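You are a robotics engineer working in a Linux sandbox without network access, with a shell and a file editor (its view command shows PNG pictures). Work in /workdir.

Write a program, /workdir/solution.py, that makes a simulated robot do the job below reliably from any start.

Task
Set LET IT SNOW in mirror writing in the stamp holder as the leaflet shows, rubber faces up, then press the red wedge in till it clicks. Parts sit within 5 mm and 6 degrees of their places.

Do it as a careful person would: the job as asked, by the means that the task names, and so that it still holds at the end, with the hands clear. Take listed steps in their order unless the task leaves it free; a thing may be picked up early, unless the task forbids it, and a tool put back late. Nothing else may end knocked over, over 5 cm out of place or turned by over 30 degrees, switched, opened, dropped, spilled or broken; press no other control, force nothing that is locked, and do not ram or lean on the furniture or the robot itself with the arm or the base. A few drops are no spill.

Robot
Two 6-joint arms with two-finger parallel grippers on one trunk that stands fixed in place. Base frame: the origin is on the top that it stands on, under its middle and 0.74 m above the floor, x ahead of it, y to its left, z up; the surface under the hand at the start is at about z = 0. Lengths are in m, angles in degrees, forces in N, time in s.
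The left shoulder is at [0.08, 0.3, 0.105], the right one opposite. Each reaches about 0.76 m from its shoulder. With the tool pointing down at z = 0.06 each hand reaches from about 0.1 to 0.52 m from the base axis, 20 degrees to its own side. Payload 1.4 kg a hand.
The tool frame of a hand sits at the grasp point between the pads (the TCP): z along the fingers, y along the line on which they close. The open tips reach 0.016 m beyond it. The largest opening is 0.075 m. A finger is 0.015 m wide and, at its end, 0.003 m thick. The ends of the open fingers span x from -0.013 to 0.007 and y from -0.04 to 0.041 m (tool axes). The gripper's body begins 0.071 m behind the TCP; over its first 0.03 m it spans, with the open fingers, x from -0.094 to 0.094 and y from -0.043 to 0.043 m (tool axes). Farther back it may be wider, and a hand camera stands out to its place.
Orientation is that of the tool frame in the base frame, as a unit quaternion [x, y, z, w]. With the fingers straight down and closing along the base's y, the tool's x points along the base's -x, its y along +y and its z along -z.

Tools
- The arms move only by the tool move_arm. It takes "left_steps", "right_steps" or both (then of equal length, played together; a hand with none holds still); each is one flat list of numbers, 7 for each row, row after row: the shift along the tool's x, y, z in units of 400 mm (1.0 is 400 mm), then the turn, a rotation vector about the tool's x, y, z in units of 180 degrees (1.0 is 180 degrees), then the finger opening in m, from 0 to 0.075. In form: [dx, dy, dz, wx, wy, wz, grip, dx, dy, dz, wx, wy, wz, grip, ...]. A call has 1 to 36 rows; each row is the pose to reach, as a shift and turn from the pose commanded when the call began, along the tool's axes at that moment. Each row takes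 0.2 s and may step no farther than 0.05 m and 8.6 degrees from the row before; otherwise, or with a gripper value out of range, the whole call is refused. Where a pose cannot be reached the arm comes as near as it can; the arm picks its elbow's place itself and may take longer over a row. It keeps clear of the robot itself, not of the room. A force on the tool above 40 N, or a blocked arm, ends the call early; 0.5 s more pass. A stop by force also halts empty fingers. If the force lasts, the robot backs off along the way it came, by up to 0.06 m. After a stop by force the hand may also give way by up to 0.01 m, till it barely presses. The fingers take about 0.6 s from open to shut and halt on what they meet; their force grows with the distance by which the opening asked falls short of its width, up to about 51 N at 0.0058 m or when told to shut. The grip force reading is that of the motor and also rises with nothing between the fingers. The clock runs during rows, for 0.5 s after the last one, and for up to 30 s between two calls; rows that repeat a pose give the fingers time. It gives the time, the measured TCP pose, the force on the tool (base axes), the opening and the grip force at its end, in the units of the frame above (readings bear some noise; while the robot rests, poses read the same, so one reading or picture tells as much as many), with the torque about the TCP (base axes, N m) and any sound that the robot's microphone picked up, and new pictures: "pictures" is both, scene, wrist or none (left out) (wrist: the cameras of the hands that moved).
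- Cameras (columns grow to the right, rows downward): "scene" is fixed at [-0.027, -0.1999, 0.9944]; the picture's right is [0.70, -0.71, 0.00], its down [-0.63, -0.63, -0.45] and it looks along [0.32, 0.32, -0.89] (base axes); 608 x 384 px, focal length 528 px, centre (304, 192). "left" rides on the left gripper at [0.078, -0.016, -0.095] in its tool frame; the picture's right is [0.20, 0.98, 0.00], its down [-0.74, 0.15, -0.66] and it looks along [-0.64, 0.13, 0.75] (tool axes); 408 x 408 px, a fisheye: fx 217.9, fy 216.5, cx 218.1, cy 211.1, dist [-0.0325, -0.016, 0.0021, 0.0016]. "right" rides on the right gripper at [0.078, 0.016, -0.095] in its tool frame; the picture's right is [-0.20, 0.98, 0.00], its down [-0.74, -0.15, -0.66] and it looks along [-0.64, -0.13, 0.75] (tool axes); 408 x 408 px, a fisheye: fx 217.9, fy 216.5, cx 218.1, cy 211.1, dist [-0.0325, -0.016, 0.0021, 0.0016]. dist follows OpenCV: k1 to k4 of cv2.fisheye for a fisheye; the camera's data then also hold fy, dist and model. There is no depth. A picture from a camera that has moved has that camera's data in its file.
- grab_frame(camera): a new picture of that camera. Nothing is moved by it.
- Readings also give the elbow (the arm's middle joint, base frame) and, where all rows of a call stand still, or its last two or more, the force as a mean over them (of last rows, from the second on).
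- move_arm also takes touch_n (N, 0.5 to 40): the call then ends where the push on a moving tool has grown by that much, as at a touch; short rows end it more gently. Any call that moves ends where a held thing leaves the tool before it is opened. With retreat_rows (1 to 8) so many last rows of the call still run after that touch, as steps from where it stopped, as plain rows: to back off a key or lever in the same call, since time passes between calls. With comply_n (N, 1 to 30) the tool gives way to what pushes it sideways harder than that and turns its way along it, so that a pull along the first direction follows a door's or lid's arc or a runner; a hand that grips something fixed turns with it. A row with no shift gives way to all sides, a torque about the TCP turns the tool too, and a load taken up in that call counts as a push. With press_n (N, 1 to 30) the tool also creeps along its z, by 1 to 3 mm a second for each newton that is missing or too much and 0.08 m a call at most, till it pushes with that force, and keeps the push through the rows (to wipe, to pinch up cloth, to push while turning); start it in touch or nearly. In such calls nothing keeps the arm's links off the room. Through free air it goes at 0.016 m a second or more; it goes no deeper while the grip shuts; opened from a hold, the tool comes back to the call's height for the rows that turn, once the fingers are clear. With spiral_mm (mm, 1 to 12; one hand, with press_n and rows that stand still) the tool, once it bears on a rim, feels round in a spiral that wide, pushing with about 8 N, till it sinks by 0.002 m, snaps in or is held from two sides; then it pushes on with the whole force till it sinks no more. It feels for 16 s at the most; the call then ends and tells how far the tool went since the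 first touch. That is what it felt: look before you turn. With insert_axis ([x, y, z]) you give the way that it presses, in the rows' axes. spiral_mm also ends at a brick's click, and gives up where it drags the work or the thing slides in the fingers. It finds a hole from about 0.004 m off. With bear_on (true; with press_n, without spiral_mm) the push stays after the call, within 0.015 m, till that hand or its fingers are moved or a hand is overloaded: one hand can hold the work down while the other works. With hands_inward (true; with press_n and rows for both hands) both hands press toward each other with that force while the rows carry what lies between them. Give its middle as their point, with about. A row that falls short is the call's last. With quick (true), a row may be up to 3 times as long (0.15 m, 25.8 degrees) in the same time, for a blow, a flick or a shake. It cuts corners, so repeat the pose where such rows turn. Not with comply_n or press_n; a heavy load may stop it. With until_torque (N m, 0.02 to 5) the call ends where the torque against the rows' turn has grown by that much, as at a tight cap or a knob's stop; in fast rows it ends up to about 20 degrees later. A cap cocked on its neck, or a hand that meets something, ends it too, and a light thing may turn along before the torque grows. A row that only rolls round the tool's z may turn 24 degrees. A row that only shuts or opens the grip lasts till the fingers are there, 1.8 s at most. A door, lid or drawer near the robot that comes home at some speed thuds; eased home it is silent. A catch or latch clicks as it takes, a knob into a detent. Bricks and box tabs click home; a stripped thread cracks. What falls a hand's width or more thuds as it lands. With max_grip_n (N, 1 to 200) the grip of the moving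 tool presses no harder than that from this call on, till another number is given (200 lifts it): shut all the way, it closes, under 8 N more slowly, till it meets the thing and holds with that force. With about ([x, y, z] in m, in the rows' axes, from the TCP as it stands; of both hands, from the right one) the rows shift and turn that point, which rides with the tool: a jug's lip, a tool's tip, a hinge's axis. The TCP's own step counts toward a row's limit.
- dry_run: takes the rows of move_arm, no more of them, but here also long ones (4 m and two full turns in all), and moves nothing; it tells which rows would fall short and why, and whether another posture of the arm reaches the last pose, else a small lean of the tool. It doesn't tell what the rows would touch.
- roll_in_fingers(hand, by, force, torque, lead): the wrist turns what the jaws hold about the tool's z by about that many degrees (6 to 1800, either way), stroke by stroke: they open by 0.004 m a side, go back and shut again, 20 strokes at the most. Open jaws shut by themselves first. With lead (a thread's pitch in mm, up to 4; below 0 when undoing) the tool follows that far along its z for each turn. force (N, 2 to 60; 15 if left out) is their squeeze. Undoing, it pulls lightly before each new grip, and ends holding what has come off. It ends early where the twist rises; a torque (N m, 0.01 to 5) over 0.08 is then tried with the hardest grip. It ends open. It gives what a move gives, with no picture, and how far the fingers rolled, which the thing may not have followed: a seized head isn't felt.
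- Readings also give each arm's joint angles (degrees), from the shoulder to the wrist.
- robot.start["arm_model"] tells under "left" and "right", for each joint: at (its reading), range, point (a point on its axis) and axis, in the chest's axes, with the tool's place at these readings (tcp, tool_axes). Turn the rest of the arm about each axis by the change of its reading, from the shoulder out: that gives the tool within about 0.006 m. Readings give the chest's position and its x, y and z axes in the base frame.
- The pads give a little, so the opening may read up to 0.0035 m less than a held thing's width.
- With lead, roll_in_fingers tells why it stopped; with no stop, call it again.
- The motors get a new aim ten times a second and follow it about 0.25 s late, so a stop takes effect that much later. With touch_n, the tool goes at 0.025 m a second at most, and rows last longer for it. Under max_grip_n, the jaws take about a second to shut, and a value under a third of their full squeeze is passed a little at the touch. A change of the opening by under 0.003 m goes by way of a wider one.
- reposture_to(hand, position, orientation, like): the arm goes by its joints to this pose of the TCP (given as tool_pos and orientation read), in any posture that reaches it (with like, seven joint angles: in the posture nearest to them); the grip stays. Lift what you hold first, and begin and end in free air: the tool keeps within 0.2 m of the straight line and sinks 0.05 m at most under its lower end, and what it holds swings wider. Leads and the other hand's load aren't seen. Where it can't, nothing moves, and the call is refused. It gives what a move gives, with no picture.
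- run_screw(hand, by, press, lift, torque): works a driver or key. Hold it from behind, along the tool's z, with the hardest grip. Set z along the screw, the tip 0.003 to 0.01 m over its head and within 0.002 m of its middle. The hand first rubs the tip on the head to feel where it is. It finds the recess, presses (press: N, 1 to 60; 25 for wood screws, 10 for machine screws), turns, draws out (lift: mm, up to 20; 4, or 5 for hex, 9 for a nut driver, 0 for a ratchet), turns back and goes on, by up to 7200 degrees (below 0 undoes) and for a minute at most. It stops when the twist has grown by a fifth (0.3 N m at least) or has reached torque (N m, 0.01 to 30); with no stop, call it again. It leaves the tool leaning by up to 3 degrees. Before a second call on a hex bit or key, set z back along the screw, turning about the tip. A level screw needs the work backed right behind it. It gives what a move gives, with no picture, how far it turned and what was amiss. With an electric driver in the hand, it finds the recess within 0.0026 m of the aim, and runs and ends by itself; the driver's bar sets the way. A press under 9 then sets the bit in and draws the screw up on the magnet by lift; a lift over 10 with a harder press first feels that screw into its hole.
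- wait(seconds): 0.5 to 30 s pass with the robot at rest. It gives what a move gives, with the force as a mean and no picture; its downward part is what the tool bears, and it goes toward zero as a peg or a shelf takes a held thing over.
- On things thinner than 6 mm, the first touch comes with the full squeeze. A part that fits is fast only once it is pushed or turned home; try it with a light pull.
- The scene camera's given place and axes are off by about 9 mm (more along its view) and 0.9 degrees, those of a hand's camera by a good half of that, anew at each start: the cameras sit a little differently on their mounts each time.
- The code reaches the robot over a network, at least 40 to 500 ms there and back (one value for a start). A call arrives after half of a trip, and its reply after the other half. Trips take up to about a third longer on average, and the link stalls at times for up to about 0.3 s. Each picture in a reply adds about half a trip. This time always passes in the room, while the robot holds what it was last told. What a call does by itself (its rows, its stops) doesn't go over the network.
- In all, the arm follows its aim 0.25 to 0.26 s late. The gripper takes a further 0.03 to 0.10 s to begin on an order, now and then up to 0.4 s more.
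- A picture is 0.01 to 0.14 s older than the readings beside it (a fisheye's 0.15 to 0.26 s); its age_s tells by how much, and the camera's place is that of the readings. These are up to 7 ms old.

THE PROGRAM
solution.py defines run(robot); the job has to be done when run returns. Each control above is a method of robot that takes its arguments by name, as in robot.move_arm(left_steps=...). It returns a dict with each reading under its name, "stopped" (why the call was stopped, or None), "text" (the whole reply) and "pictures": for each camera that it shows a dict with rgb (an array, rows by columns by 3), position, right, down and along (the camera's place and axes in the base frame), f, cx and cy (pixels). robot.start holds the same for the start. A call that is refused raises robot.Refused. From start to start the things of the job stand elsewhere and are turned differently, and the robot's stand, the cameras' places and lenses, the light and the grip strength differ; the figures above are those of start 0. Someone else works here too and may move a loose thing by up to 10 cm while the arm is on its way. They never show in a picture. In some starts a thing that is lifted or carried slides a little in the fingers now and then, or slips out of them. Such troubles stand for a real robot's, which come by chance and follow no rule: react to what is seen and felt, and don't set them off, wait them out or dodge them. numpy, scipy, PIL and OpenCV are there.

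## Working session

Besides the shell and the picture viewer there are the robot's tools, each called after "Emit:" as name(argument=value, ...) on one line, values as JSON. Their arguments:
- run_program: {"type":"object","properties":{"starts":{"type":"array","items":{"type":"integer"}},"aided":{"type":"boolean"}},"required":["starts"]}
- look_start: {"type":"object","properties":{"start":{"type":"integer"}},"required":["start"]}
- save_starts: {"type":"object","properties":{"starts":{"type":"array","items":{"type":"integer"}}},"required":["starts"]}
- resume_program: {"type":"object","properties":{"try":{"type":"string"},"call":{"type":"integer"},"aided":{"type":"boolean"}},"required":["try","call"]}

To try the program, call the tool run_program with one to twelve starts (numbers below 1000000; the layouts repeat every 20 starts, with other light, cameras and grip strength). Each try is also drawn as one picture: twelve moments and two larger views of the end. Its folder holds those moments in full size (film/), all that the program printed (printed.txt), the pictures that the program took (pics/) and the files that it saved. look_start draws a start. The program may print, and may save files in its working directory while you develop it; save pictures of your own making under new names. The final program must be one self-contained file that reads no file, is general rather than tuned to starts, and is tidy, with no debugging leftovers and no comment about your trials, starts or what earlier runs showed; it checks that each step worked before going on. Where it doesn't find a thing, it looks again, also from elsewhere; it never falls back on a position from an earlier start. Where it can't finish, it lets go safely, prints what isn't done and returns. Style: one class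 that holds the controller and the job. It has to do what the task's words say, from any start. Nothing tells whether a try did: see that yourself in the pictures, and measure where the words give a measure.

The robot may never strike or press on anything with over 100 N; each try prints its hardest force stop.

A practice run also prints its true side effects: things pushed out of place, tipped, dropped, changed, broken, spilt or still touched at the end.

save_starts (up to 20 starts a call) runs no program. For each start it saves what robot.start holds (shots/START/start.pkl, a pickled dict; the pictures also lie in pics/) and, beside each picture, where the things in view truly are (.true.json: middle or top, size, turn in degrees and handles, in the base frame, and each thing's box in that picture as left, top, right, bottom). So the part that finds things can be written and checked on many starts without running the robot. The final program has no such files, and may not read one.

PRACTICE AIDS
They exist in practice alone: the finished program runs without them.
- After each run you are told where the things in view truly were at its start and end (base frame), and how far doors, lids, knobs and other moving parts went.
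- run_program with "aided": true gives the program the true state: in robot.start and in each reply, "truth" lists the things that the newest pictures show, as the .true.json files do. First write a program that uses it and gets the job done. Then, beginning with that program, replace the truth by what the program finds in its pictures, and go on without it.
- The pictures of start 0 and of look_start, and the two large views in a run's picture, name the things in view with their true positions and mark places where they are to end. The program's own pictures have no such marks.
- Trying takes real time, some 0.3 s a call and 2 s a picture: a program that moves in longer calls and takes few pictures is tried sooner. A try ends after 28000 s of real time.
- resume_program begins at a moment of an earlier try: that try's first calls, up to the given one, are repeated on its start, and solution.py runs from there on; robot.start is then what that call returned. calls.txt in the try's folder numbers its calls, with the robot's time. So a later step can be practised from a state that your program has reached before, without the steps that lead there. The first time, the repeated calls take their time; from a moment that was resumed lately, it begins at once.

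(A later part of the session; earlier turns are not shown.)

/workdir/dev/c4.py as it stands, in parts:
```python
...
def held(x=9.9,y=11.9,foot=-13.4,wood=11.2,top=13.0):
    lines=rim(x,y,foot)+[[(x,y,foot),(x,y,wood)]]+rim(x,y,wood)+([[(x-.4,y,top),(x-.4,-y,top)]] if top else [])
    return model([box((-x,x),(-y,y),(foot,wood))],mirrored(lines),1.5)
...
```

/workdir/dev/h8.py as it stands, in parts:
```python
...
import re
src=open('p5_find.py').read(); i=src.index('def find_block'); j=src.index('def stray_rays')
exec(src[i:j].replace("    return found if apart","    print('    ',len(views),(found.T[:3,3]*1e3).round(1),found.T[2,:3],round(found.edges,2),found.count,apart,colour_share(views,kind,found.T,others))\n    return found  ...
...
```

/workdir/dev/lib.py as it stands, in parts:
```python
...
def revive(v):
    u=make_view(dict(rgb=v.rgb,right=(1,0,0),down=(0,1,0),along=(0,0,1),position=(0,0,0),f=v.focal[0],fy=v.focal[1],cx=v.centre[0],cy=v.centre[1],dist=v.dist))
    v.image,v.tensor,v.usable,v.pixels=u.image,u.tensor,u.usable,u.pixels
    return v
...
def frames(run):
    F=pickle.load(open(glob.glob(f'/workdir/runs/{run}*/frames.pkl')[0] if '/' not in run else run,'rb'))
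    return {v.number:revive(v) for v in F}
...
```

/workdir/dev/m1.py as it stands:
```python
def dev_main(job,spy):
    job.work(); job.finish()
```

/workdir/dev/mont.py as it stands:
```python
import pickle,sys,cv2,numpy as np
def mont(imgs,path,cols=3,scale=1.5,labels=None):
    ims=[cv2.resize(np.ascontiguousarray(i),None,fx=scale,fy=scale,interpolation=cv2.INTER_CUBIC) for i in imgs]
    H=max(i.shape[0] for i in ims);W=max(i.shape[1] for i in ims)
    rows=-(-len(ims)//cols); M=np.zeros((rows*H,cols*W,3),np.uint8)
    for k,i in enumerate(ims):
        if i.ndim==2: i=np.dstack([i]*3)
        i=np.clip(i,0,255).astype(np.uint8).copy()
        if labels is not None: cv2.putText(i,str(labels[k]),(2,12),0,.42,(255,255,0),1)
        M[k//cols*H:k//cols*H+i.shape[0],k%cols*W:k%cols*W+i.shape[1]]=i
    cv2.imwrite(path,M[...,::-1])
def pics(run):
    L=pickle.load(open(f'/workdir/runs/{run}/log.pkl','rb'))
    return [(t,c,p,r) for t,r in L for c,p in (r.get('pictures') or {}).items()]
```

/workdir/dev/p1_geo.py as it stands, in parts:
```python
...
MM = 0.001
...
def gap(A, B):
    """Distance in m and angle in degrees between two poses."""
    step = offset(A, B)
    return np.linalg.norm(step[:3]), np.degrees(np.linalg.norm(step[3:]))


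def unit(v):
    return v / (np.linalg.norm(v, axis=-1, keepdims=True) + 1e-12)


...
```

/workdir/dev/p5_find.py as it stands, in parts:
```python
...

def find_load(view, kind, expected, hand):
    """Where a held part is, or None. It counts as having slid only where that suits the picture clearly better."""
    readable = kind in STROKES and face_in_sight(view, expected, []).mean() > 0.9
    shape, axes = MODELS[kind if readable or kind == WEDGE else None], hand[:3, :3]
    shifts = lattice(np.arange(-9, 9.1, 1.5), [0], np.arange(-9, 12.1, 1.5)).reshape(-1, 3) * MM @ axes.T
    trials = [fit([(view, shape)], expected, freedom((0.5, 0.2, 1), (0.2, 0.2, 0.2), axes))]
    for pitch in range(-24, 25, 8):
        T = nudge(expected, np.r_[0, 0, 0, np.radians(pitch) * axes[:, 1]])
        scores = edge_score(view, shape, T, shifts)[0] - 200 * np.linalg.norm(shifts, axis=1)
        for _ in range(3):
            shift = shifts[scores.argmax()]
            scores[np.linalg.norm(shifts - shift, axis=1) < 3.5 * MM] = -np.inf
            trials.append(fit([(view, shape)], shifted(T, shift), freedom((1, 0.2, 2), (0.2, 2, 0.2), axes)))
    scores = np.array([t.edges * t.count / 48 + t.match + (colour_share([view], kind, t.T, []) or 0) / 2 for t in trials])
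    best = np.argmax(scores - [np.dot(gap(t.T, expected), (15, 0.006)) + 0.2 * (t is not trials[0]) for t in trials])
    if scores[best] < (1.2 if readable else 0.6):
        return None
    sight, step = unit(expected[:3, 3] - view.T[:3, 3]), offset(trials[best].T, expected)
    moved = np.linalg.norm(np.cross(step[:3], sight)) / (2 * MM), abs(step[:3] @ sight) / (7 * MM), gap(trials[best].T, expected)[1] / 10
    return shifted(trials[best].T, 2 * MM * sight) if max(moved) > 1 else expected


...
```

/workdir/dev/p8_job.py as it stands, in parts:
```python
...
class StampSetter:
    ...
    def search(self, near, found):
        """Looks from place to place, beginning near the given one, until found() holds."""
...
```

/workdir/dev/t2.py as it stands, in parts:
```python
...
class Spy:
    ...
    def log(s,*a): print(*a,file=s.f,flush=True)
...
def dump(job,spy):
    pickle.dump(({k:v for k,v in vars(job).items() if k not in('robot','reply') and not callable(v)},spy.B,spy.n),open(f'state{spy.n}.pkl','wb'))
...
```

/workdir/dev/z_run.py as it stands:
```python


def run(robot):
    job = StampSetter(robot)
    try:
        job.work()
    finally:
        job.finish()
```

View /workdir/v/a.png

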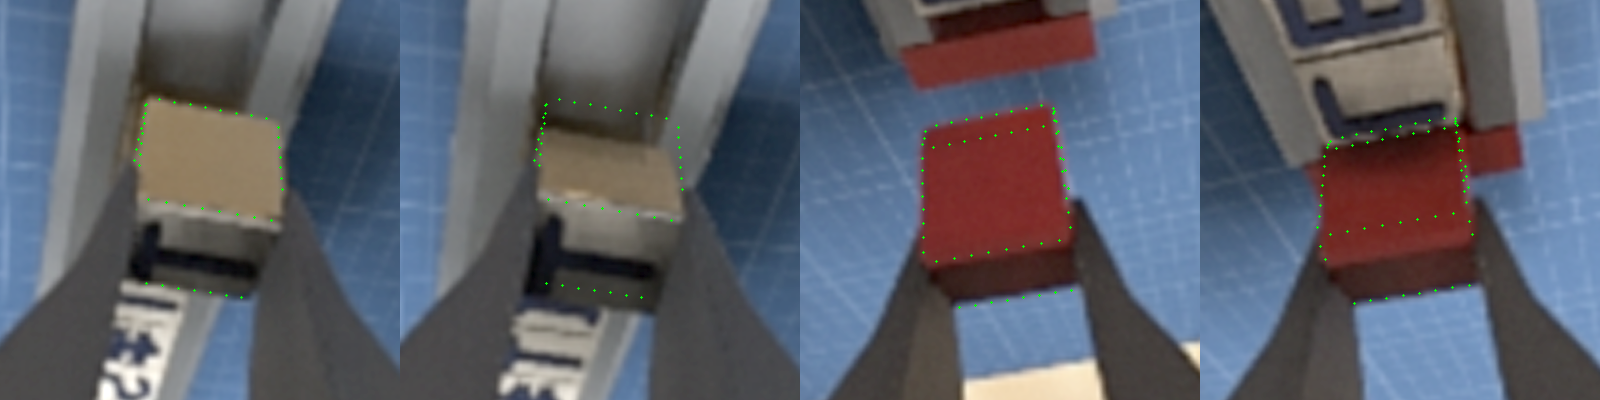

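```bash
cd /workdir/dev; cat > h13.py <<'E'
from lib import *
out=[]
for run in sorted(glob.glob('../runs/03[1235]*/frames.pkl')):
    for v in pickle.load(open(run,'rb')):
        if v.prior is None or not hasattr(v,'parts'): continue
        kind=v.parts[-1][0]; hand=v.T@v.hand; E=hand@v.prior
        t=[t for t in v.truth if t[0]!='holder' and gap(t[1],E)[0]<.016]
        if not t: continue
        v.fingers=v.fingers[:4]; v.run=run.split('/')[2]; v.kind=kind; v.true=t[0]; out.append(v)
pickle.dump(out,open('/tmp/held.pkl','wb')); print(len(out))
E
python3 h13.py; cat > h14.py <<'E'
from lib import *
src=open('p5_find.py').read(); i=src.index('def find_load'); j=src.index('    best = np.argmax(scores - [')
exec(src[i:j]+"    return trials,scores,readable\n")
R=[]
L=pickle.load(open('/tmp/held.pkl','rb'))[int(sys.argv[1])::2]
while L:
    v=revive(L.pop()); hand=v.T@v.hand; E=hand@v.prior
    trials,scores,readable=find_load(v,v.kind,E,hand)
    R.append(Record(run=v.run,n=v.number,kind=v.kind,E=E,hand=hand,true=v.true,trials=trials,scores=scores,readable=readable,eye=v.T[:3,3]))
pickle.dump(R,open(f'/tmp/held{sys.argv[1]}.pkl','wb'))
E
time (python3 h14.py 0 & python3 h14.py 1; wait)
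```

```text
568
real	1m40.265s
user	3m7.411s
sys	0m1.709s
```

```bash
cd /workdir/dev; cat > h15.py <<'E'
from lib import *
R=pickle.load(open('/tmp/held0.pkl','rb'))+pickle.load(open('/tmp/held1.pkl','rb'))
tilt=lambda T: np.degrees(np.arccos(np.clip(T[2,2],-1,1)))
rows=[]
for r in R:
    _,U,tt=r.true; s=unit(r.E[:3,3]-r.eye)
    err=lambda T:(np.linalg.norm(np.cross(T[:3,3]-U[:3,3],s))*1e3,abs(tilt(T)-tt))
    far=[i for i,t in enumerate(r.trials) if gap(t.T,r.E)[1]>9 or np.linalg.norm(np.cross(t.T[:3,3]-r.E[:3,3],s))>2.5*MM]
    pen=np.array([np.dot(gap(t.T,r.E),(15,.006)) for t in r.trials]); sc=r.scores-pen
    b=max(far,key=lambda i:sc[i]); near=max([i for i in range(len(sc)) if i not in far],key=lambda i:sc[i],default=0)
    rows.append((sc[b]-sc[near],r,err(r.E),err(r.trials[b].T),r.scores[near]))
rows.sort(key=lambda x:-x[0])
for d,r,e0,e1,s0 in rows[:22]+[x for x in rows[22:] if x[2][0]>2.8 or x[2][1]>7]:
    print(f'{d:.2f} s0 {s0:.2f}',r.run,r.n,r.kind,f'z{r.E[2,3]*1e3:.0f} read{int(r.readable)} prior err {e0[0]:.1f}mm {e0[1]:.0f}deg  alt {e1[0]:.1f}mm {e1[1]:.0f}deg')
E
python3 h15.py
```

```text
0.16 s0 0.96 032_start4 110 L z56 read0 prior err 0.4mm 0deg  alt 1.1mm 9deg
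0.15 s0 1.05 035_start211 131 wedge z83 read0 prior err 0.3mm 15deg  alt 5.1mm 25deg
0.14 s0 1.07 033_start106 72 None z82 read0 prior err 1.2mm 0deg  alt 2.6mm 11deg
0.12 s0 0.91 033_start107 35 None z80 read0 prior err 1.9mm 1deg  alt 2.1mm 14deg
0.12 s0 1.14 035_start211 132 wedge z80 read0 prior err 0.4mm 15deg  alt 0.8mm 5deg
0.10 s0 1.06 033_start112 93 wedge z84 read0 prior err 1.7mm 0deg  alt 1.1mm 1deg
0.08 s0 1.48 032_start0 19 N z57 read1 prior err 0.9mm 1deg  alt 1.9mm 7deg
0.07 s0 1.86 035_start213 36 I z55 read1 prior err 1.8mm 0deg  alt 0.8mm 7deg
0.06 s0 1.03 032_start4 109 L z77 read0 prior err 0.6mm 0deg  alt 1.4mm 10deg
0.04 s0 1.28 033_start116 10 W z84 read1 prior err 1.5mm 0deg  alt 1.9mm 7deg
0.04 s0 1.05 035_start219 61 * z78 read0 prior err 3.0mm 1deg  alt 0.3mm 1deg
0.03 s0 1.05 032_start12 31 None z84 read0 prior err 2.4mm 0deg  alt 0.6mm 1deg
0.03 s0 1.46 033_start108 30 O z82 read1 prior err 0.9mm 1deg  alt 0.6mm 8deg
0.02 s0 1.09 035_start211 130 wedge z53 read0 prior err 0.7mm 0deg  alt 0.9mm 14deg
0.01 s0 1.74 035_start218 35 I z55 read1 prior err 1.1mm 0deg  alt 1.5mm 7deg
0.01 s0 1.45 035_start211 49 T z60 read1 prior err 4.4mm 17deg  alt 0.8mm 1deg
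0.01 s0 1.05 032_start4 36 T z83 read0 prior err 0.9mm 1deg  alt 2.4mm 7deg
0.01 s0 1.02 032_start14 56 L z54 read0 prior err 0.8mm 0deg  alt 1.4mm 9deg
0.01 s0 1.03 032_start4 24 S z78 read0 prior err 1.4mm 8deg  alt 4.3mm 23deg
-0.01 s0 0.87 032_start12 106 wedge z81 read0 prior err 2.5mm 178deg  alt 4.0mm 154deg
-0.01 s0 2.09 033_start116 24 S z81 read1 prior err 1.1mm 0deg  alt 2.6mm 8deg
-0.02 s0 0.99 035_start219 54 T z57 read0 prior err 0.4mm 0deg  alt 4.1mm 24deg
-0.05 s0 1.08 032_start12 103 wedge z81 read0 prior err 2.1mm 158deg  alt 0.9mm 162deg
-0.07 s0 1.14 032_start12 107 wedge z57 read0 prior err 2.6mm 180deg  alt 7.1mm 170deg
-0.09 s0 0.94 032_start9 15 O z56 read0 prior err 4.4mm 1deg  alt 3.3mm 8deg
-0.17 s0 1.04 032_start9 14 O z79 read0 prior err 3.9mm 0deg  alt 3.3mm 16deg
-0.84 s0 1.71 032_start9 10 W z83 read1 prior err 4.6mm 0deg  alt 3.8mm 13deg
-0.86 s0 1.73 032_start9 11 W z54 read1 prior err 3.5mm 1deg  alt 2.7mm 14deg
```

```bash
cd /workdir/dev; python3 - <<'E'
import glob,re,numpy as np
S=[];Fz=[]
for f in sorted(glob.glob('../runs/03[235]*/log.txt')):
    t=open(f).read()
    for m in re.finditer(r'\n insert (\w+) (\d+)(.*?)<insert (\w+)',t,re.S):
        b=m.group(3)
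        if 'let_go' in b:
            g=[np.array(list(map(float,x.split()))) for x in re.findall(r'<glide \[(.*?)\]',b.split('let_go')[0])]
            S.append((round(float(np.hypot(*g[-2][:2])),1),round(float(g[-1][2]),1),f.split('/')[2],m.group(2)))
    for m in re.finditer(r'F\[([^\]]*)\][^\n]*\n *<glide \[(.*?)\]',t):
        F=list(map(float,m.group(1).split())); g=list(map(float,m.group(2).split()))
        ctx=re.findall(r'\n ?(pick|insert|put_down|lock|set_aside|make_room)',t[:m.start()])[-1]
        if F[2]>6 and ctx!='lock': Fz.append((f.split('/')[2],ctx,F[2],g[2]))
print(len(S),sorted(S,reverse=True)[:8]); print(sorted(S,key=lambda s:s[1])[:6]); print(Fz)
E
```

```text
220 [(8.4, 0.6, '035_start211', '8'), (4.1, -2.0, '032_start9', '0'), (2.8, -0.6, '035_start218', '11'), (2.5, 0.6, '033_start116', '6'), (2.4, 0.2, '035_start211', '6'), (2.4, -1.4, '035_start219', '6'), (2.4, -2.2, '032_start9', '1'), (2.3, 0.6, '032_start0', '6')]
[(2.2, -3.3, '032_start9', '2'), (0.7, -2.8, '032_start9', '11'), (1.7, -2.8, '035_start201', '2'), (0.5, -2.4, '032_start4', '5'), (1.0, -2.3, '033_start110', '2'), (1.4, -2.3, '035_start201', '10')]
[('032_start0', 'insert', 11.0, -1.8), ('032_start0', 'insert', 21.0, -3.2), ('032_start12', 'insert', 12.0, -3.2), ('032_start12', 'insert', 16.0, -5.1), ('032_start12', 'insert', 23.0, -6.8), ('032_start12', 'insert', 11.0, -3.2), ('032_start12', 'insert', 17.0, -5.4), ('032_start12', 'insert', 22.0, -7.7), ('032_start12', 'insert', 26.0, -9.3), ('032_start12', 'insert', 13.0, -3.3), ('032_start12', 'insert', 17.0, -5.3), ('032_start12', 'insert', 24.0, -7.1), ('032_start12', 'insert', 13.0, -3.7), ('032_start12', 'insert', 18.0, -5.5), ('032_start12', 'insert', 22.0, -7.6), ('032_start12', 'insert', 7.0, -1.5), ('032_start12', 'insert',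 13.0, -3.3), ('032_start12', 'insert', 16.0, -5.3), ('032_start12', 'insert', 22.0, -7.4), ('032_start12', 'insert', 28.0, -9.1), ('032_start12', 'insert', 12.0, -2.7), ('032_start12', 'insert', 18.0, -5.3), ('032_start12', 'insert', 23.0, -7.7), ('032_start12', 'insert', 12.0, -3.3), ('032_start12', 'insert', 18.0, -5.5), ('032_start12', 'insert', 23.0, -7.2), ('032_start12', 'insert', 11.0, -3.4), ('032_start12', 'insert', 17.0, -5.6), ('032_start12', 'insert', 23.0, -7.8), ('032_start12', 'insert', 14.0, -3.4), ('032_start12', 'insert', 17.0, -5.3), ('032_start12', 'insert', 21.0, -7.6), ('032_start12', 'insert', 26.0, -9.1), ('032_start12', 'insert', 12.0, -3.6), ('032_start12', 'insert', 18.0, -5.4), ('032_start12', 'insert', 21.0, -7.6), ('032_start12', 'insert', 25.0, -9.0), ('032_start12', 'insert', 12.0, -3.2), ('032_start12', 'insert', 18.0, -5.4), ('032_start12', 'insert', 22.0, -7.7), ('032_start12', 'insert', 26.0, -8.9), ('032_start12', 'insert', 11.0, -3.7), ('032_start12', 'insert', 18.0, -5.4), ('032_start12', 'insert', 23.0, -7.6), ('032_start12', 'insert', 13.0, -3.3), ('032_start12', 'insert', 18.0, -5.1), ('032_start12', 'insert', 22.0, -8.0), ('032_start12', 'insert', 27.0, -9.1), ('032_start12', 'insert', 14.0, -3.3), ('032_start12', 'insert', 18.0, -5.3), ('032_start12', 'insert', 22.0, -7.6), ('032_start12', 'insert', 26.0, -9.3), ('032_start12', 'insert', 7.0, -1.2), ('032_start12', 'insert', 13.0, -3.1), ('032_start12', 'insert', 20.0, -5.0), ('032_start12', 'insert', 23.0, -7.2), ('032_start12', 'insert', 13.0, -3.5), ('032_start12', 'insert', 18.0, -5.3), ('032_start12', 'insert', 22.0, -7.6), ('032_start12', 'insert', 12.0, -3.4), ('032_start12', 'insert', 18.0, -5.3), ('032_start12', 'insert', 24.0, -7.5), ('032_start12', 'insert', 12.0, -3.4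), ('032_start12', 'insert', 18.0, -5.2), ('032_start12', 'insert', 22.0, -7.6), ('032_start12', 'insert', 12.0, -3.3), ('032_start12', 'insert', 18.0, -5.8), ('032_start12', 'insert', 23.0, -7.7), ('032_start12', 'insert', 13.0, -3.4), ('032_start12', 'insert', 18.0, -5.3), ('032_start12', 'insert', 23.0, -7.5), ('032_start12', 'insert', 12.0, -2.9), ('032_start12', 'insert', 16.0, -5.6), ('032_start12', 'insert', 22.0, -7.6), ('032_start12', 'insert', 26.0, -9.1), ('032_start12', 'insert', 11.0, -3.4), ('032_start12', 'insert', 18.0, -5.4), ('032_start12', 'insert', 23.0, -7.5), ('032_start12', 'insert', 13.0, -3.5), ('032_start12', 'insert', 16.0, -5.4), ('032_start12', 'insert', 22.0, -7.9), ('032_start12', 'insert', 12.0, -3.4), ('032_start12', 'insert', 20.0, -5.0), ('032_start12', 'insert', 23.0, -7.5), ('032_start12', 'insert', 13.0, -3.0), ('032_start12', 'insert', 18.0, -5.4), ('032_start12', 'insert', 24.0, -7.3), ('032_start12', 'insert', 12.0, -3.3), ('032_start12', 'insert', 17.0, -5.2), ('032_start12', 'insert', 22.0, -8.0), ('032_start12', 'insert', 13.0, -3.6), ('032_start12', 'insert', 18.0, -5.4), ('032_start12', 'insert', 24.0, -7.1), ('032_start12', 'insert', 12.0, -3.1), ('032_start12', 'insert', 16.0, -5.3), ('032_start12', 'insert', 24.0, -7.1), ('032_start12', 'insert', 12.0, -2.9), ('032_start12', 'insert', 18.0, -5.5), ('032_start12', 'insert', 23.0, -7.2), ('032_start12', 'insert', 11.0, -3.4), ('032_start12', 'insert', 16.0, -5.9), ('032_start12', 'insert', 23.0, -7.6), ('032_start12', 'insert', 13.0, -3.4), ('032_start12', 'insert', 16.0, -5.5), ('032_start12', 'insert', 23.0, -7.4), ('032_start12', 'insert', 12.0, -3.2), ('032_start12', 'insert', 18.0, -5.4), ('032_start12', 'insert', 24.0, -7.5), ('032_start12', 'insert', 13.0, -3.7), ('032_start12',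 'insert', 18.0, -5.4), ('032_start12', 'insert', 23.0, -7.5), ('032_start12', 'insert', 13.0, -3.4), ('032_start12', 'insert', 17.0, -5.5), ('032_start12', 'insert', 22.0, -7.8), ('032_start12', 'insert', 13.0, -3.1), ('032_start12', 'insert', 17.0, -5.3), ('032_start12', 'insert', 22.0, -7.5), ('032_start12', 'insert', 11.0, -3.2), ('032_start12', 'insert', 16.0, -5.8), ('032_start12', 'insert', 23.0, -8.1), ('032_start12', 'insert', 12.0, -3.6), ('032_start12', 'insert', 17.0, -5.2), ('032_start12', 'insert', 23.0, -7.7), ('032_start12', 'insert', 13.0, -3.6), ('032_start12', 'insert', 17.0, -5.3), ('032_start12', 'insert', 22.0, -7.6), ('032_start12', 'insert', 24.0, -9.4), ('032_start12', 'insert', 12.0, -2.9), ('032_start12', 'insert', 16.0, -5.4), ('032_start12', 'insert', 23.0, -7.8), ('032_start12', 'insert', 12.0, -3.3), ('032_start12', 'insert', 18.0, -5.4), ('032_start12', 'insert', 22.0, -7.7), ('032_start12', 'insert', 11.0, -3.4), ('032_start12', 'insert', 18.0, -5.2), ('032_start12', 'insert', 22.0, -7.7), ('032_start12', 'insert', 12.0, -3.1), ('032_start12', 'insert', 15.0, -5.7), ('032_start12', 'insert', 22.0, -7.7), ('032_start12', 'insert', 26.0, -9.0), ('032_start12', 'insert', 12.0, -3.5), ('032_start12', 'insert', 17.0, -5.8), ('032_start12', 'insert', 21.0, -7.6), ('032_start12', 'insert', 25.0, -9.1), ('032_start12', 'insert', 12.0, -3.4), ('032_start12', 'insert', 18.0, -5.3), ('032_start12', 'insert', 24.0, -7.1), ('032_start12', 'insert', 10.0, -3.1), ('032_start12', 'insert', 15.0, -5.8), ('032_start12', 'insert', 23.0, -8.0), ('032_start12', 'insert', 13.0, -3.5), ('032_start12', 'insert', 17.0, -5.5), ('032_start12', 'insert', 22.0, -7.1), ('032_start12', 'insert', 12.0, -3.6), ('032_start12', 'insert', 17.0, -5.4), ('032_start12', 'insert',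 22.0, -7.7), ('032_start12', 'insert', 13.0, -3.6), ('032_start12', 'insert', 18.0, -5.3), ('032_start12', 'insert', 22.0, -7.7), ('032_start12', 'insert', 27.0, -9.1), ('032_start12', 'insert', 12.0, -3.8), ('032_start12', 'insert', 17.0, -5.6), ('032_start12', 'insert', 22.0, -7.6), ('032_start12', 'insert', 27.0, -8.6), ('032_start12', 'insert', 12.0, -3.6), ('032_start12', 'insert', 18.0, -5.4), ('032_start12', 'insert', 22.0, -7.7), ('032_start12', 'insert', 25.0, -8.9), ('032_start12', 'insert', 13.0, -3.6), ('032_start12', 'insert', 18.0, -5.3), ('032_start12', 'insert', 24.0, -7.2), ('032_start12', 'insert', 9.0, -3.6), ('032_start12', 'insert', 17.0, -5.8), ('032_start12', 'insert', 22.0, -7.8), ('032_start12', 'insert', 12.0, -3.6), ('032_start12', 'insert', 17.0, -5.5), ('032_start12', 'insert', 24.0, -7.1), ('032_start12', 'insert', 13.0, -3.4), ('032_start12', 'insert', 18.0, -5.5), ('032_start12', 'insert', 22.0, -7.7), ('032_start12', 'insert', 12.0, -3.7), ('032_start12', 'insert', 18.0, -5.3), ('032_start12', 'insert', 24.0, -7.6), ('032_start12', 'insert', 11.0, -3.5), ('032_start12', 'insert', 17.0, -5.5), ('032_start12', 'insert', 23.0, -7.3), ('032_start12', 'insert', 14.0, -3.1), ('032_start12', 'insert', 19.0, -5.3), ('032_start12', 'insert', 24.0, -7.2), ('032_start12', 'insert', 12.0, -3.6), ('032_start12', 'insert', 18.0, -5.2), ('032_start12', 'insert', 25.0, -7.1), ('032_start12', 'insert', 13.0, -3.6), ('032_start12', 'insert', 20.0, -5.2), ('032_start12', 'insert', 22.0, -7.1), ('032_start12', 'insert', 28.0, -8.7), ('032_start12', 'insert', 13.0, -3.1), ('032_start12', 'insert', 17.0, -5.8), ('032_start12', 'insert', 23.0, -7.9), ('032_start12', 'insert', 12.0, -3.5), ('032_start12', 'insert', 17.0, -5.5), ('032_start12', 'insert', 23.0, -7.6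), ('032_start12', 'insert', 10.0, -3.5), ('032_start12', 'insert', 18.0, -5.8), ('032_start12', 'insert', 23.0, -7.6), ('032_start12', 'insert', 12.0, -3.6), ('032_start12', 'insert', 18.0, -5.6), ('032_start12', 'insert', 25.0, -7.4), ('032_start12', 'insert', 12.0, -3.7), ('032_start12', 'insert', 18.0, -5.4), ('032_start12', 'insert', 24.0, -7.2), ('032_start12', 'insert', 12.0, -3.7), ('032_start12', 'insert', 18.0, -5.8), ('032_start12', 'insert', 23.0, -7.4), ('032_start12', 'insert', 13.0, -3.5), ('032_start12', 'insert', 18.0, -5.4), ('032_start12', 'insert', 24.0, -7.2), ('032_start12', 'insert', 12.0, -3.5), ('032_start12', 'insert', 19.0, -5.4), ('032_start12', 'insert', 22.0, -7.7), ('032_start12', 'insert', 11.0, -2.9), ('032_start12', 'insert', 18.0, -5.3), ('032_start12', 'insert', 22.0, -7.5), ('032_start12', 'insert', 11.0, -3.4), ('032_start12', 'insert', 17.0, -5.2), ('032_start12', 'insert', 22.0, -7.5), ('032_start12', 'insert', 12.0, -3.5), ('032_start12', 'insert', 18.0, -5.4), ('032_start12', 'insert', 24.0, -7.7), ('032_start12', 'insert', 13.0, -3.4), ('032_start12', 'insert', 18.0, -5.6), ('032_start12', 'insert', 22.0, -7.9), ('032_start12', 'insert', 12.0, -3.6), ('032_start12', 'insert', 18.0, -5.5), ('032_start12', 'insert', 24.0, -8.2), ('032_start12', 'insert', 12.0, -3.5), ('032_start12', 'insert', 17.0, -5.6), ('032_start12', 'insert', 21.0, -8.0), ('032_start12', 'insert', 26.0, -9.5), ('032_start12', 'insert', 13.0, -3.3), ('032_start12', 'insert', 18.0, -5.5), ('032_start12', 'insert', 24.0, -7.6), ('032_start12', 'insert', 10.0, -3.8), ('032_start12', 'insert', 18.0, -5.4), ('032_start12', 'insert', 22.0, -7.6), ('032_start12', 'insert', 27.0, -8.8), ('032_start12', 'insert', 12.0, -3.5), ('032_start12', 'insert', 19.0, -5.7), ('032_start12',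 'insert', 23.0, -7.7), ('032_start12', 'insert', 14.0, -3.3), ('032_start12', 'insert', 19.0, -5.3), ('032_start12', 'insert', 22.0, -7.6), ('032_start12', 'insert', 13.0, -3.2), ('032_start12', 'insert', 19.0, -5.1), ('032_start12', 'insert', 24.0, -7.3), ('032_start12', 'insert', 13.0, -3.3), ('032_start12', 'insert', 18.0, -5.2), ('032_start12', 'insert', 23.0, -7.1), ('032_start12', 'insert', 12.0, -3.7), ('032_start12', 'insert', 17.0, -5.4), ('032_start12', 'insert', 23.0, -7.9), ('032_start14', 'insert', 12.0, -3.2), ('032_start3', 'insert', 7.0, -3.9), ('032_start4', 'insert', 7.0, -3.9), ('032_start9', 'insert', 13.0, -4.0), ('033_start106', 'put_down', 7.0, 0.2), ('033_start106', 'insert', 8.0, 0.8), ('033_start106', 'pick', 7.0, -3.8), ('033_start107', 'insert', 9.0, -1.5), ('033_start116', 'insert', 10.0, 0.7), ('035_start211', 'insert', 16.0, -5.0), ('035_start211', 'insert', 15.0, -3.3), ('035_start211', 'insert', 14.0, -2.4), ('035_start211', 'insert', 25.0, -9.0), ('035_start211', 'insert', 26.0, -8.7), ('035_start211', 'insert', 26.0, -8.3), ('035_start211', 'insert', 28.0, -7.6), ('035_start211', 'insert', 27.0, -8.2), ('035_start211', 'insert', 28.0, -8.0), ('035_start215', 'insert', 11.0, -7.0), ('035_start215', 'insert', 12.0, -6.4), ('035_start215', 'insert', 14.0, -6.1), ('035_start215', 'insert', 16.0, -5.8), ('035_start215', 'insert', 16.0, -5.4), ('035_start215', 'insert', 18.0, -6.9), ('035_start215', 'insert', 20.0, -7.2), ('035_start215', 'insert', 20.0, -7.7), ('035_start215', 'insert', 19.0, -7.7), ('035_start215', 'insert', 7.0, 1.8), ('035_start215', 'insert', 20.0, -7.8), ('035_start215', 'insert', 20.0, -7.6)]
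```

```bash
cd /workdir/dev; python3 - <<'E'
import re
t=open('../runs/035_start215/log.txt').read()
for m in re.finditer(r'\n insert (\w+) (\d+)(.*?)<insert (\w+)',t,re.S):
    b=m.group(3)
    if b.count('observe')>8:
        print('slot',m.group(2),m.group(4))
        for l in b.split('\n'):
            if 'known' in l: print(re.sub(r' +',' ',re.sub(r'\|.*?(holder|HELD)',r'| \1',l))[:130])
            if 'TRUE' in l: print(re.sub(r' +',' ',l)[:130])
            if re.search(r'F\[.* (1\d|2\d)\.\]',l): print(re.sub(r' +',' ',l)[:60],end=''); p=1
            elif '<glide' in l and globals().get('p'): print(re.sub(r' +',' ',l)[:26]); p=0
E
```

```text
slot 10 False
 known HAwWONS*TI*TE | holder e[-0.1 0. 0. ] 0.2 tilt0 ; HELD sure1 moved[0.0 0.0 -0.0 0.0 -0.0 -0.0] L e[ 1.2 -0.4 -0.2] 0.2 tilt
 TRUE holder [ -0. -60. 21.] 0.0 T[50. 0. 15.]0/0 E[70. 0. 15.]1/0
 #261 t566.7 r rows4 F[ 1. -0. 11.] w23.0 g47  <glide [-0.1 0.3 -7. ] 0.
 #263 t571.5 r rows4 F[ 1. -0. 12.] w23.0 g46  <glide [ 0.6 -0.4 -6.4] 0
 #265 t576.2 r rows4 F[ 0. -1. 14.] w23.0 g46  <glide [ 1.5 -0.8 -6.1] 0
 #267 t581.0 r rows4 F[-1. -2. 16.] w23.0 g46  <glide [ 0.8 -0.5 -5.8] 0
 #269 t585.7 r rows4 F[ 1. -3. 16.] w23.0 g47  <glide [ 2.1 -1.4 -5.4] 0
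 #270 t587.1 r rows3 F[ 0. -2. 16.] w23.0 g46  known HAwWONS*TI*TE | holder e[-0.1 0.1 0. ] 0.1 tilt0 ; HELD sure1 moved[0.0 -0.0 -0.0 -0.0 -0.0 0.0] L e[ 1.4 0. -0.6] -0.6 til
 TRUE holder [ -0. -60. 21.] 0.0 T[50. 0. 15.]0/0 E[75. 0. 15.]0/0
 <glide [ 2.7 -3. 2.7] 0.0
 #272 t592.6 r rows4 F[ 1. -2. 18.] w23.0 g46  <glide [ 1.8 -2.6 -6.9] 0
 #273 t594.0 r rows3 F[ 1. -2. 18.] w23.0 g47  known HAwWONS*TI*TE | holder e[-0.1 -0. 0. ] 0.1 tilt0 ; HELD sure1 moved[0.0 0.0 -0.0 -0.0 0.0 0.0] L e[ 0.8 -0.4 -0.6] -0.4 til
 TRUE holder [ -0. -60. 21.] 0.0 T[50. 0. 15.]0/0 E[74. 0. 15.]0/0
 <glide [ 3.1 -3.4 1.9] 0.
 #275 t599.4 r rows4 F[ 0. -3. 20.] w23.0 g47  <glide [ 2.1 -3.2 -7.2] 0
 #276 t600.8 r rows3 F[ 1. -4. 19.] w23.0 g46  known HAwWONS*TI*TE | holder e[-0.1 -0. 0. ] 0.1 tilt0 ; HELD sure1 moved[0.0 -0.0 -0.0 -0.0 0.0 0.0] L e[ 1.7 -0.4 -0.7] -0.4 ti
 TRUE holder [ -0. -60. 21.] 0.0 T[50. 0. 15.]0/0 E[74. 0. 15.]0/0
 <glide [ 2.9 -3.1 1.9] 0.
 #278 t606.1 r rows4 F[ 0. -3. 20.] w23.0 g46  <glide [ 2.2 -2.5 -7.7] 0
 #279 t607.5 r rows3 F[ 0. -3. 19.] w23.0 g46  known HAwWONS*TI*TE | holder e[ 0.2 -0. 0. ] 0.1 tilt0 ; HELD sure1 moved[0.0 0.0 -0.0 0.0 -0.0 0.0] L e[ 1.6 0.5 -0.7] -0.4 tilt
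 TRUE holder [ -0. -60. 21.] 0.0 T[50. 0. 15.]0/0 E[74. 0. 15.]0/0
 <glide [ 2.8 -4.1 1.8] 0.
 #281 t612.9 r rows4 F[ 1. -3. 19.] w23.0 g46  <glide [ 2.2 -3.3 -7.7] 0
 #282 t614.3 r rows3 F[ 1. -3. 18.] w23.0 g47  known HAwWONS*TI*TE | holder e[-0.2 0. 0. ] 0.1 tilt0 ; HELD sure1 moved[-0.0 0.0 -0.0 0.0 -0.0 0.0] L e[ 1.6 0.5 -0.7] -0.4 tilt
 TRUE holder [ -0. -60. 21.] 0.0 T[50. 0. 15.]0/0 E[74. 0. 15.]0/0
 <glide [ 2.9 -3.7 1.8] 0.
 #284 t619.6 r rows4 F[ 0. -3. 20.] w23.0 g46  <glide [ 2.3 -3. -7.8] 0.
 #285 t621.0 r rows3 F[ 0. -2. 20.] w23.0 g47  known HAwWONS*TI*TE | holder e[-0.2 -0.1 0. ] 0.2 tilt0 ; HELD sure1 moved[0.0 0.0 -0.0 0.0 0.0 0.0] L e[ 1.4 0.5 -0.7] -0.3 tilt
 TRUE holder [ -0. -60. 21.] 0.0 T[50. 0. 15.]0/0 E[74. 0. 15.]0/0
 <glide [ 2.6 -3.8 1.8] 0.
 #287 t626.3 r rows4 F[-0. -3. 20.] w23.0 g47  <glide [ 2. -3.3 -7.6] 0.
```

```bash
cd /workdir/dev; ls; wc -l p[0-9]_*.py z_run.py t2.py m1.py
```

```text
005_start17.pkl
005_start2.pkl
D.pkl
V.pkl
a1.py
a2.py
a3.py
a4.py
a5.py
a6.py
a7.py
a8.py
b1.py
b2.py
b3.py
b4.py
b5.py
b6.py
b7.py
b8.py
b9.py
base.py
c1.py
c10.py
c11.py
c12.py
c13.py
c2.py
c3.py
c4.py
c5.py
c6.py
c7.py
c8.py
c9.py
cam.py
db.py
ds.py
e1.py
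e2.py
e3.py
ed.py
f1.py
f2.py
f3.py
f4.py
f5.py
f6.py
g1.py
g2.py
g3.py
g4.py
g5.py
grid.py
h1.py
h10.py
h11.py
h12.py
h13.py
h14.py
h15.py
h2.py
h3.py
h4.py
h5.py
h6.py
h7.py
h8.py
h9.py
hd.py
ikt.py
lg.sh
lg2.sh
lg3.sh
lg4.sh
lib.py
m1.py
m2.py
m3.py
m4.py
m5.py
mont.py
p1_geo.py
p2_models.py
p3_vis.py
p4_board.py
p5_find.py
p6_arm.py
p7_plan.py
p8_job.py
rs.sh
s.py
sol_033.py
sol_035.py
t1.py
t2.py
t3.py
z_run.py
   151 p1_geo.py
    90 p2_models.py
   205 p3_vis.py
   111 p4_board.py
   397 p5_find.py
   175 p6_arm.py
    87 p7_plan.py
   723 p8_job.py
     8 z_run.py
    96 t2.py
     2 m1.py
  2045 total
```

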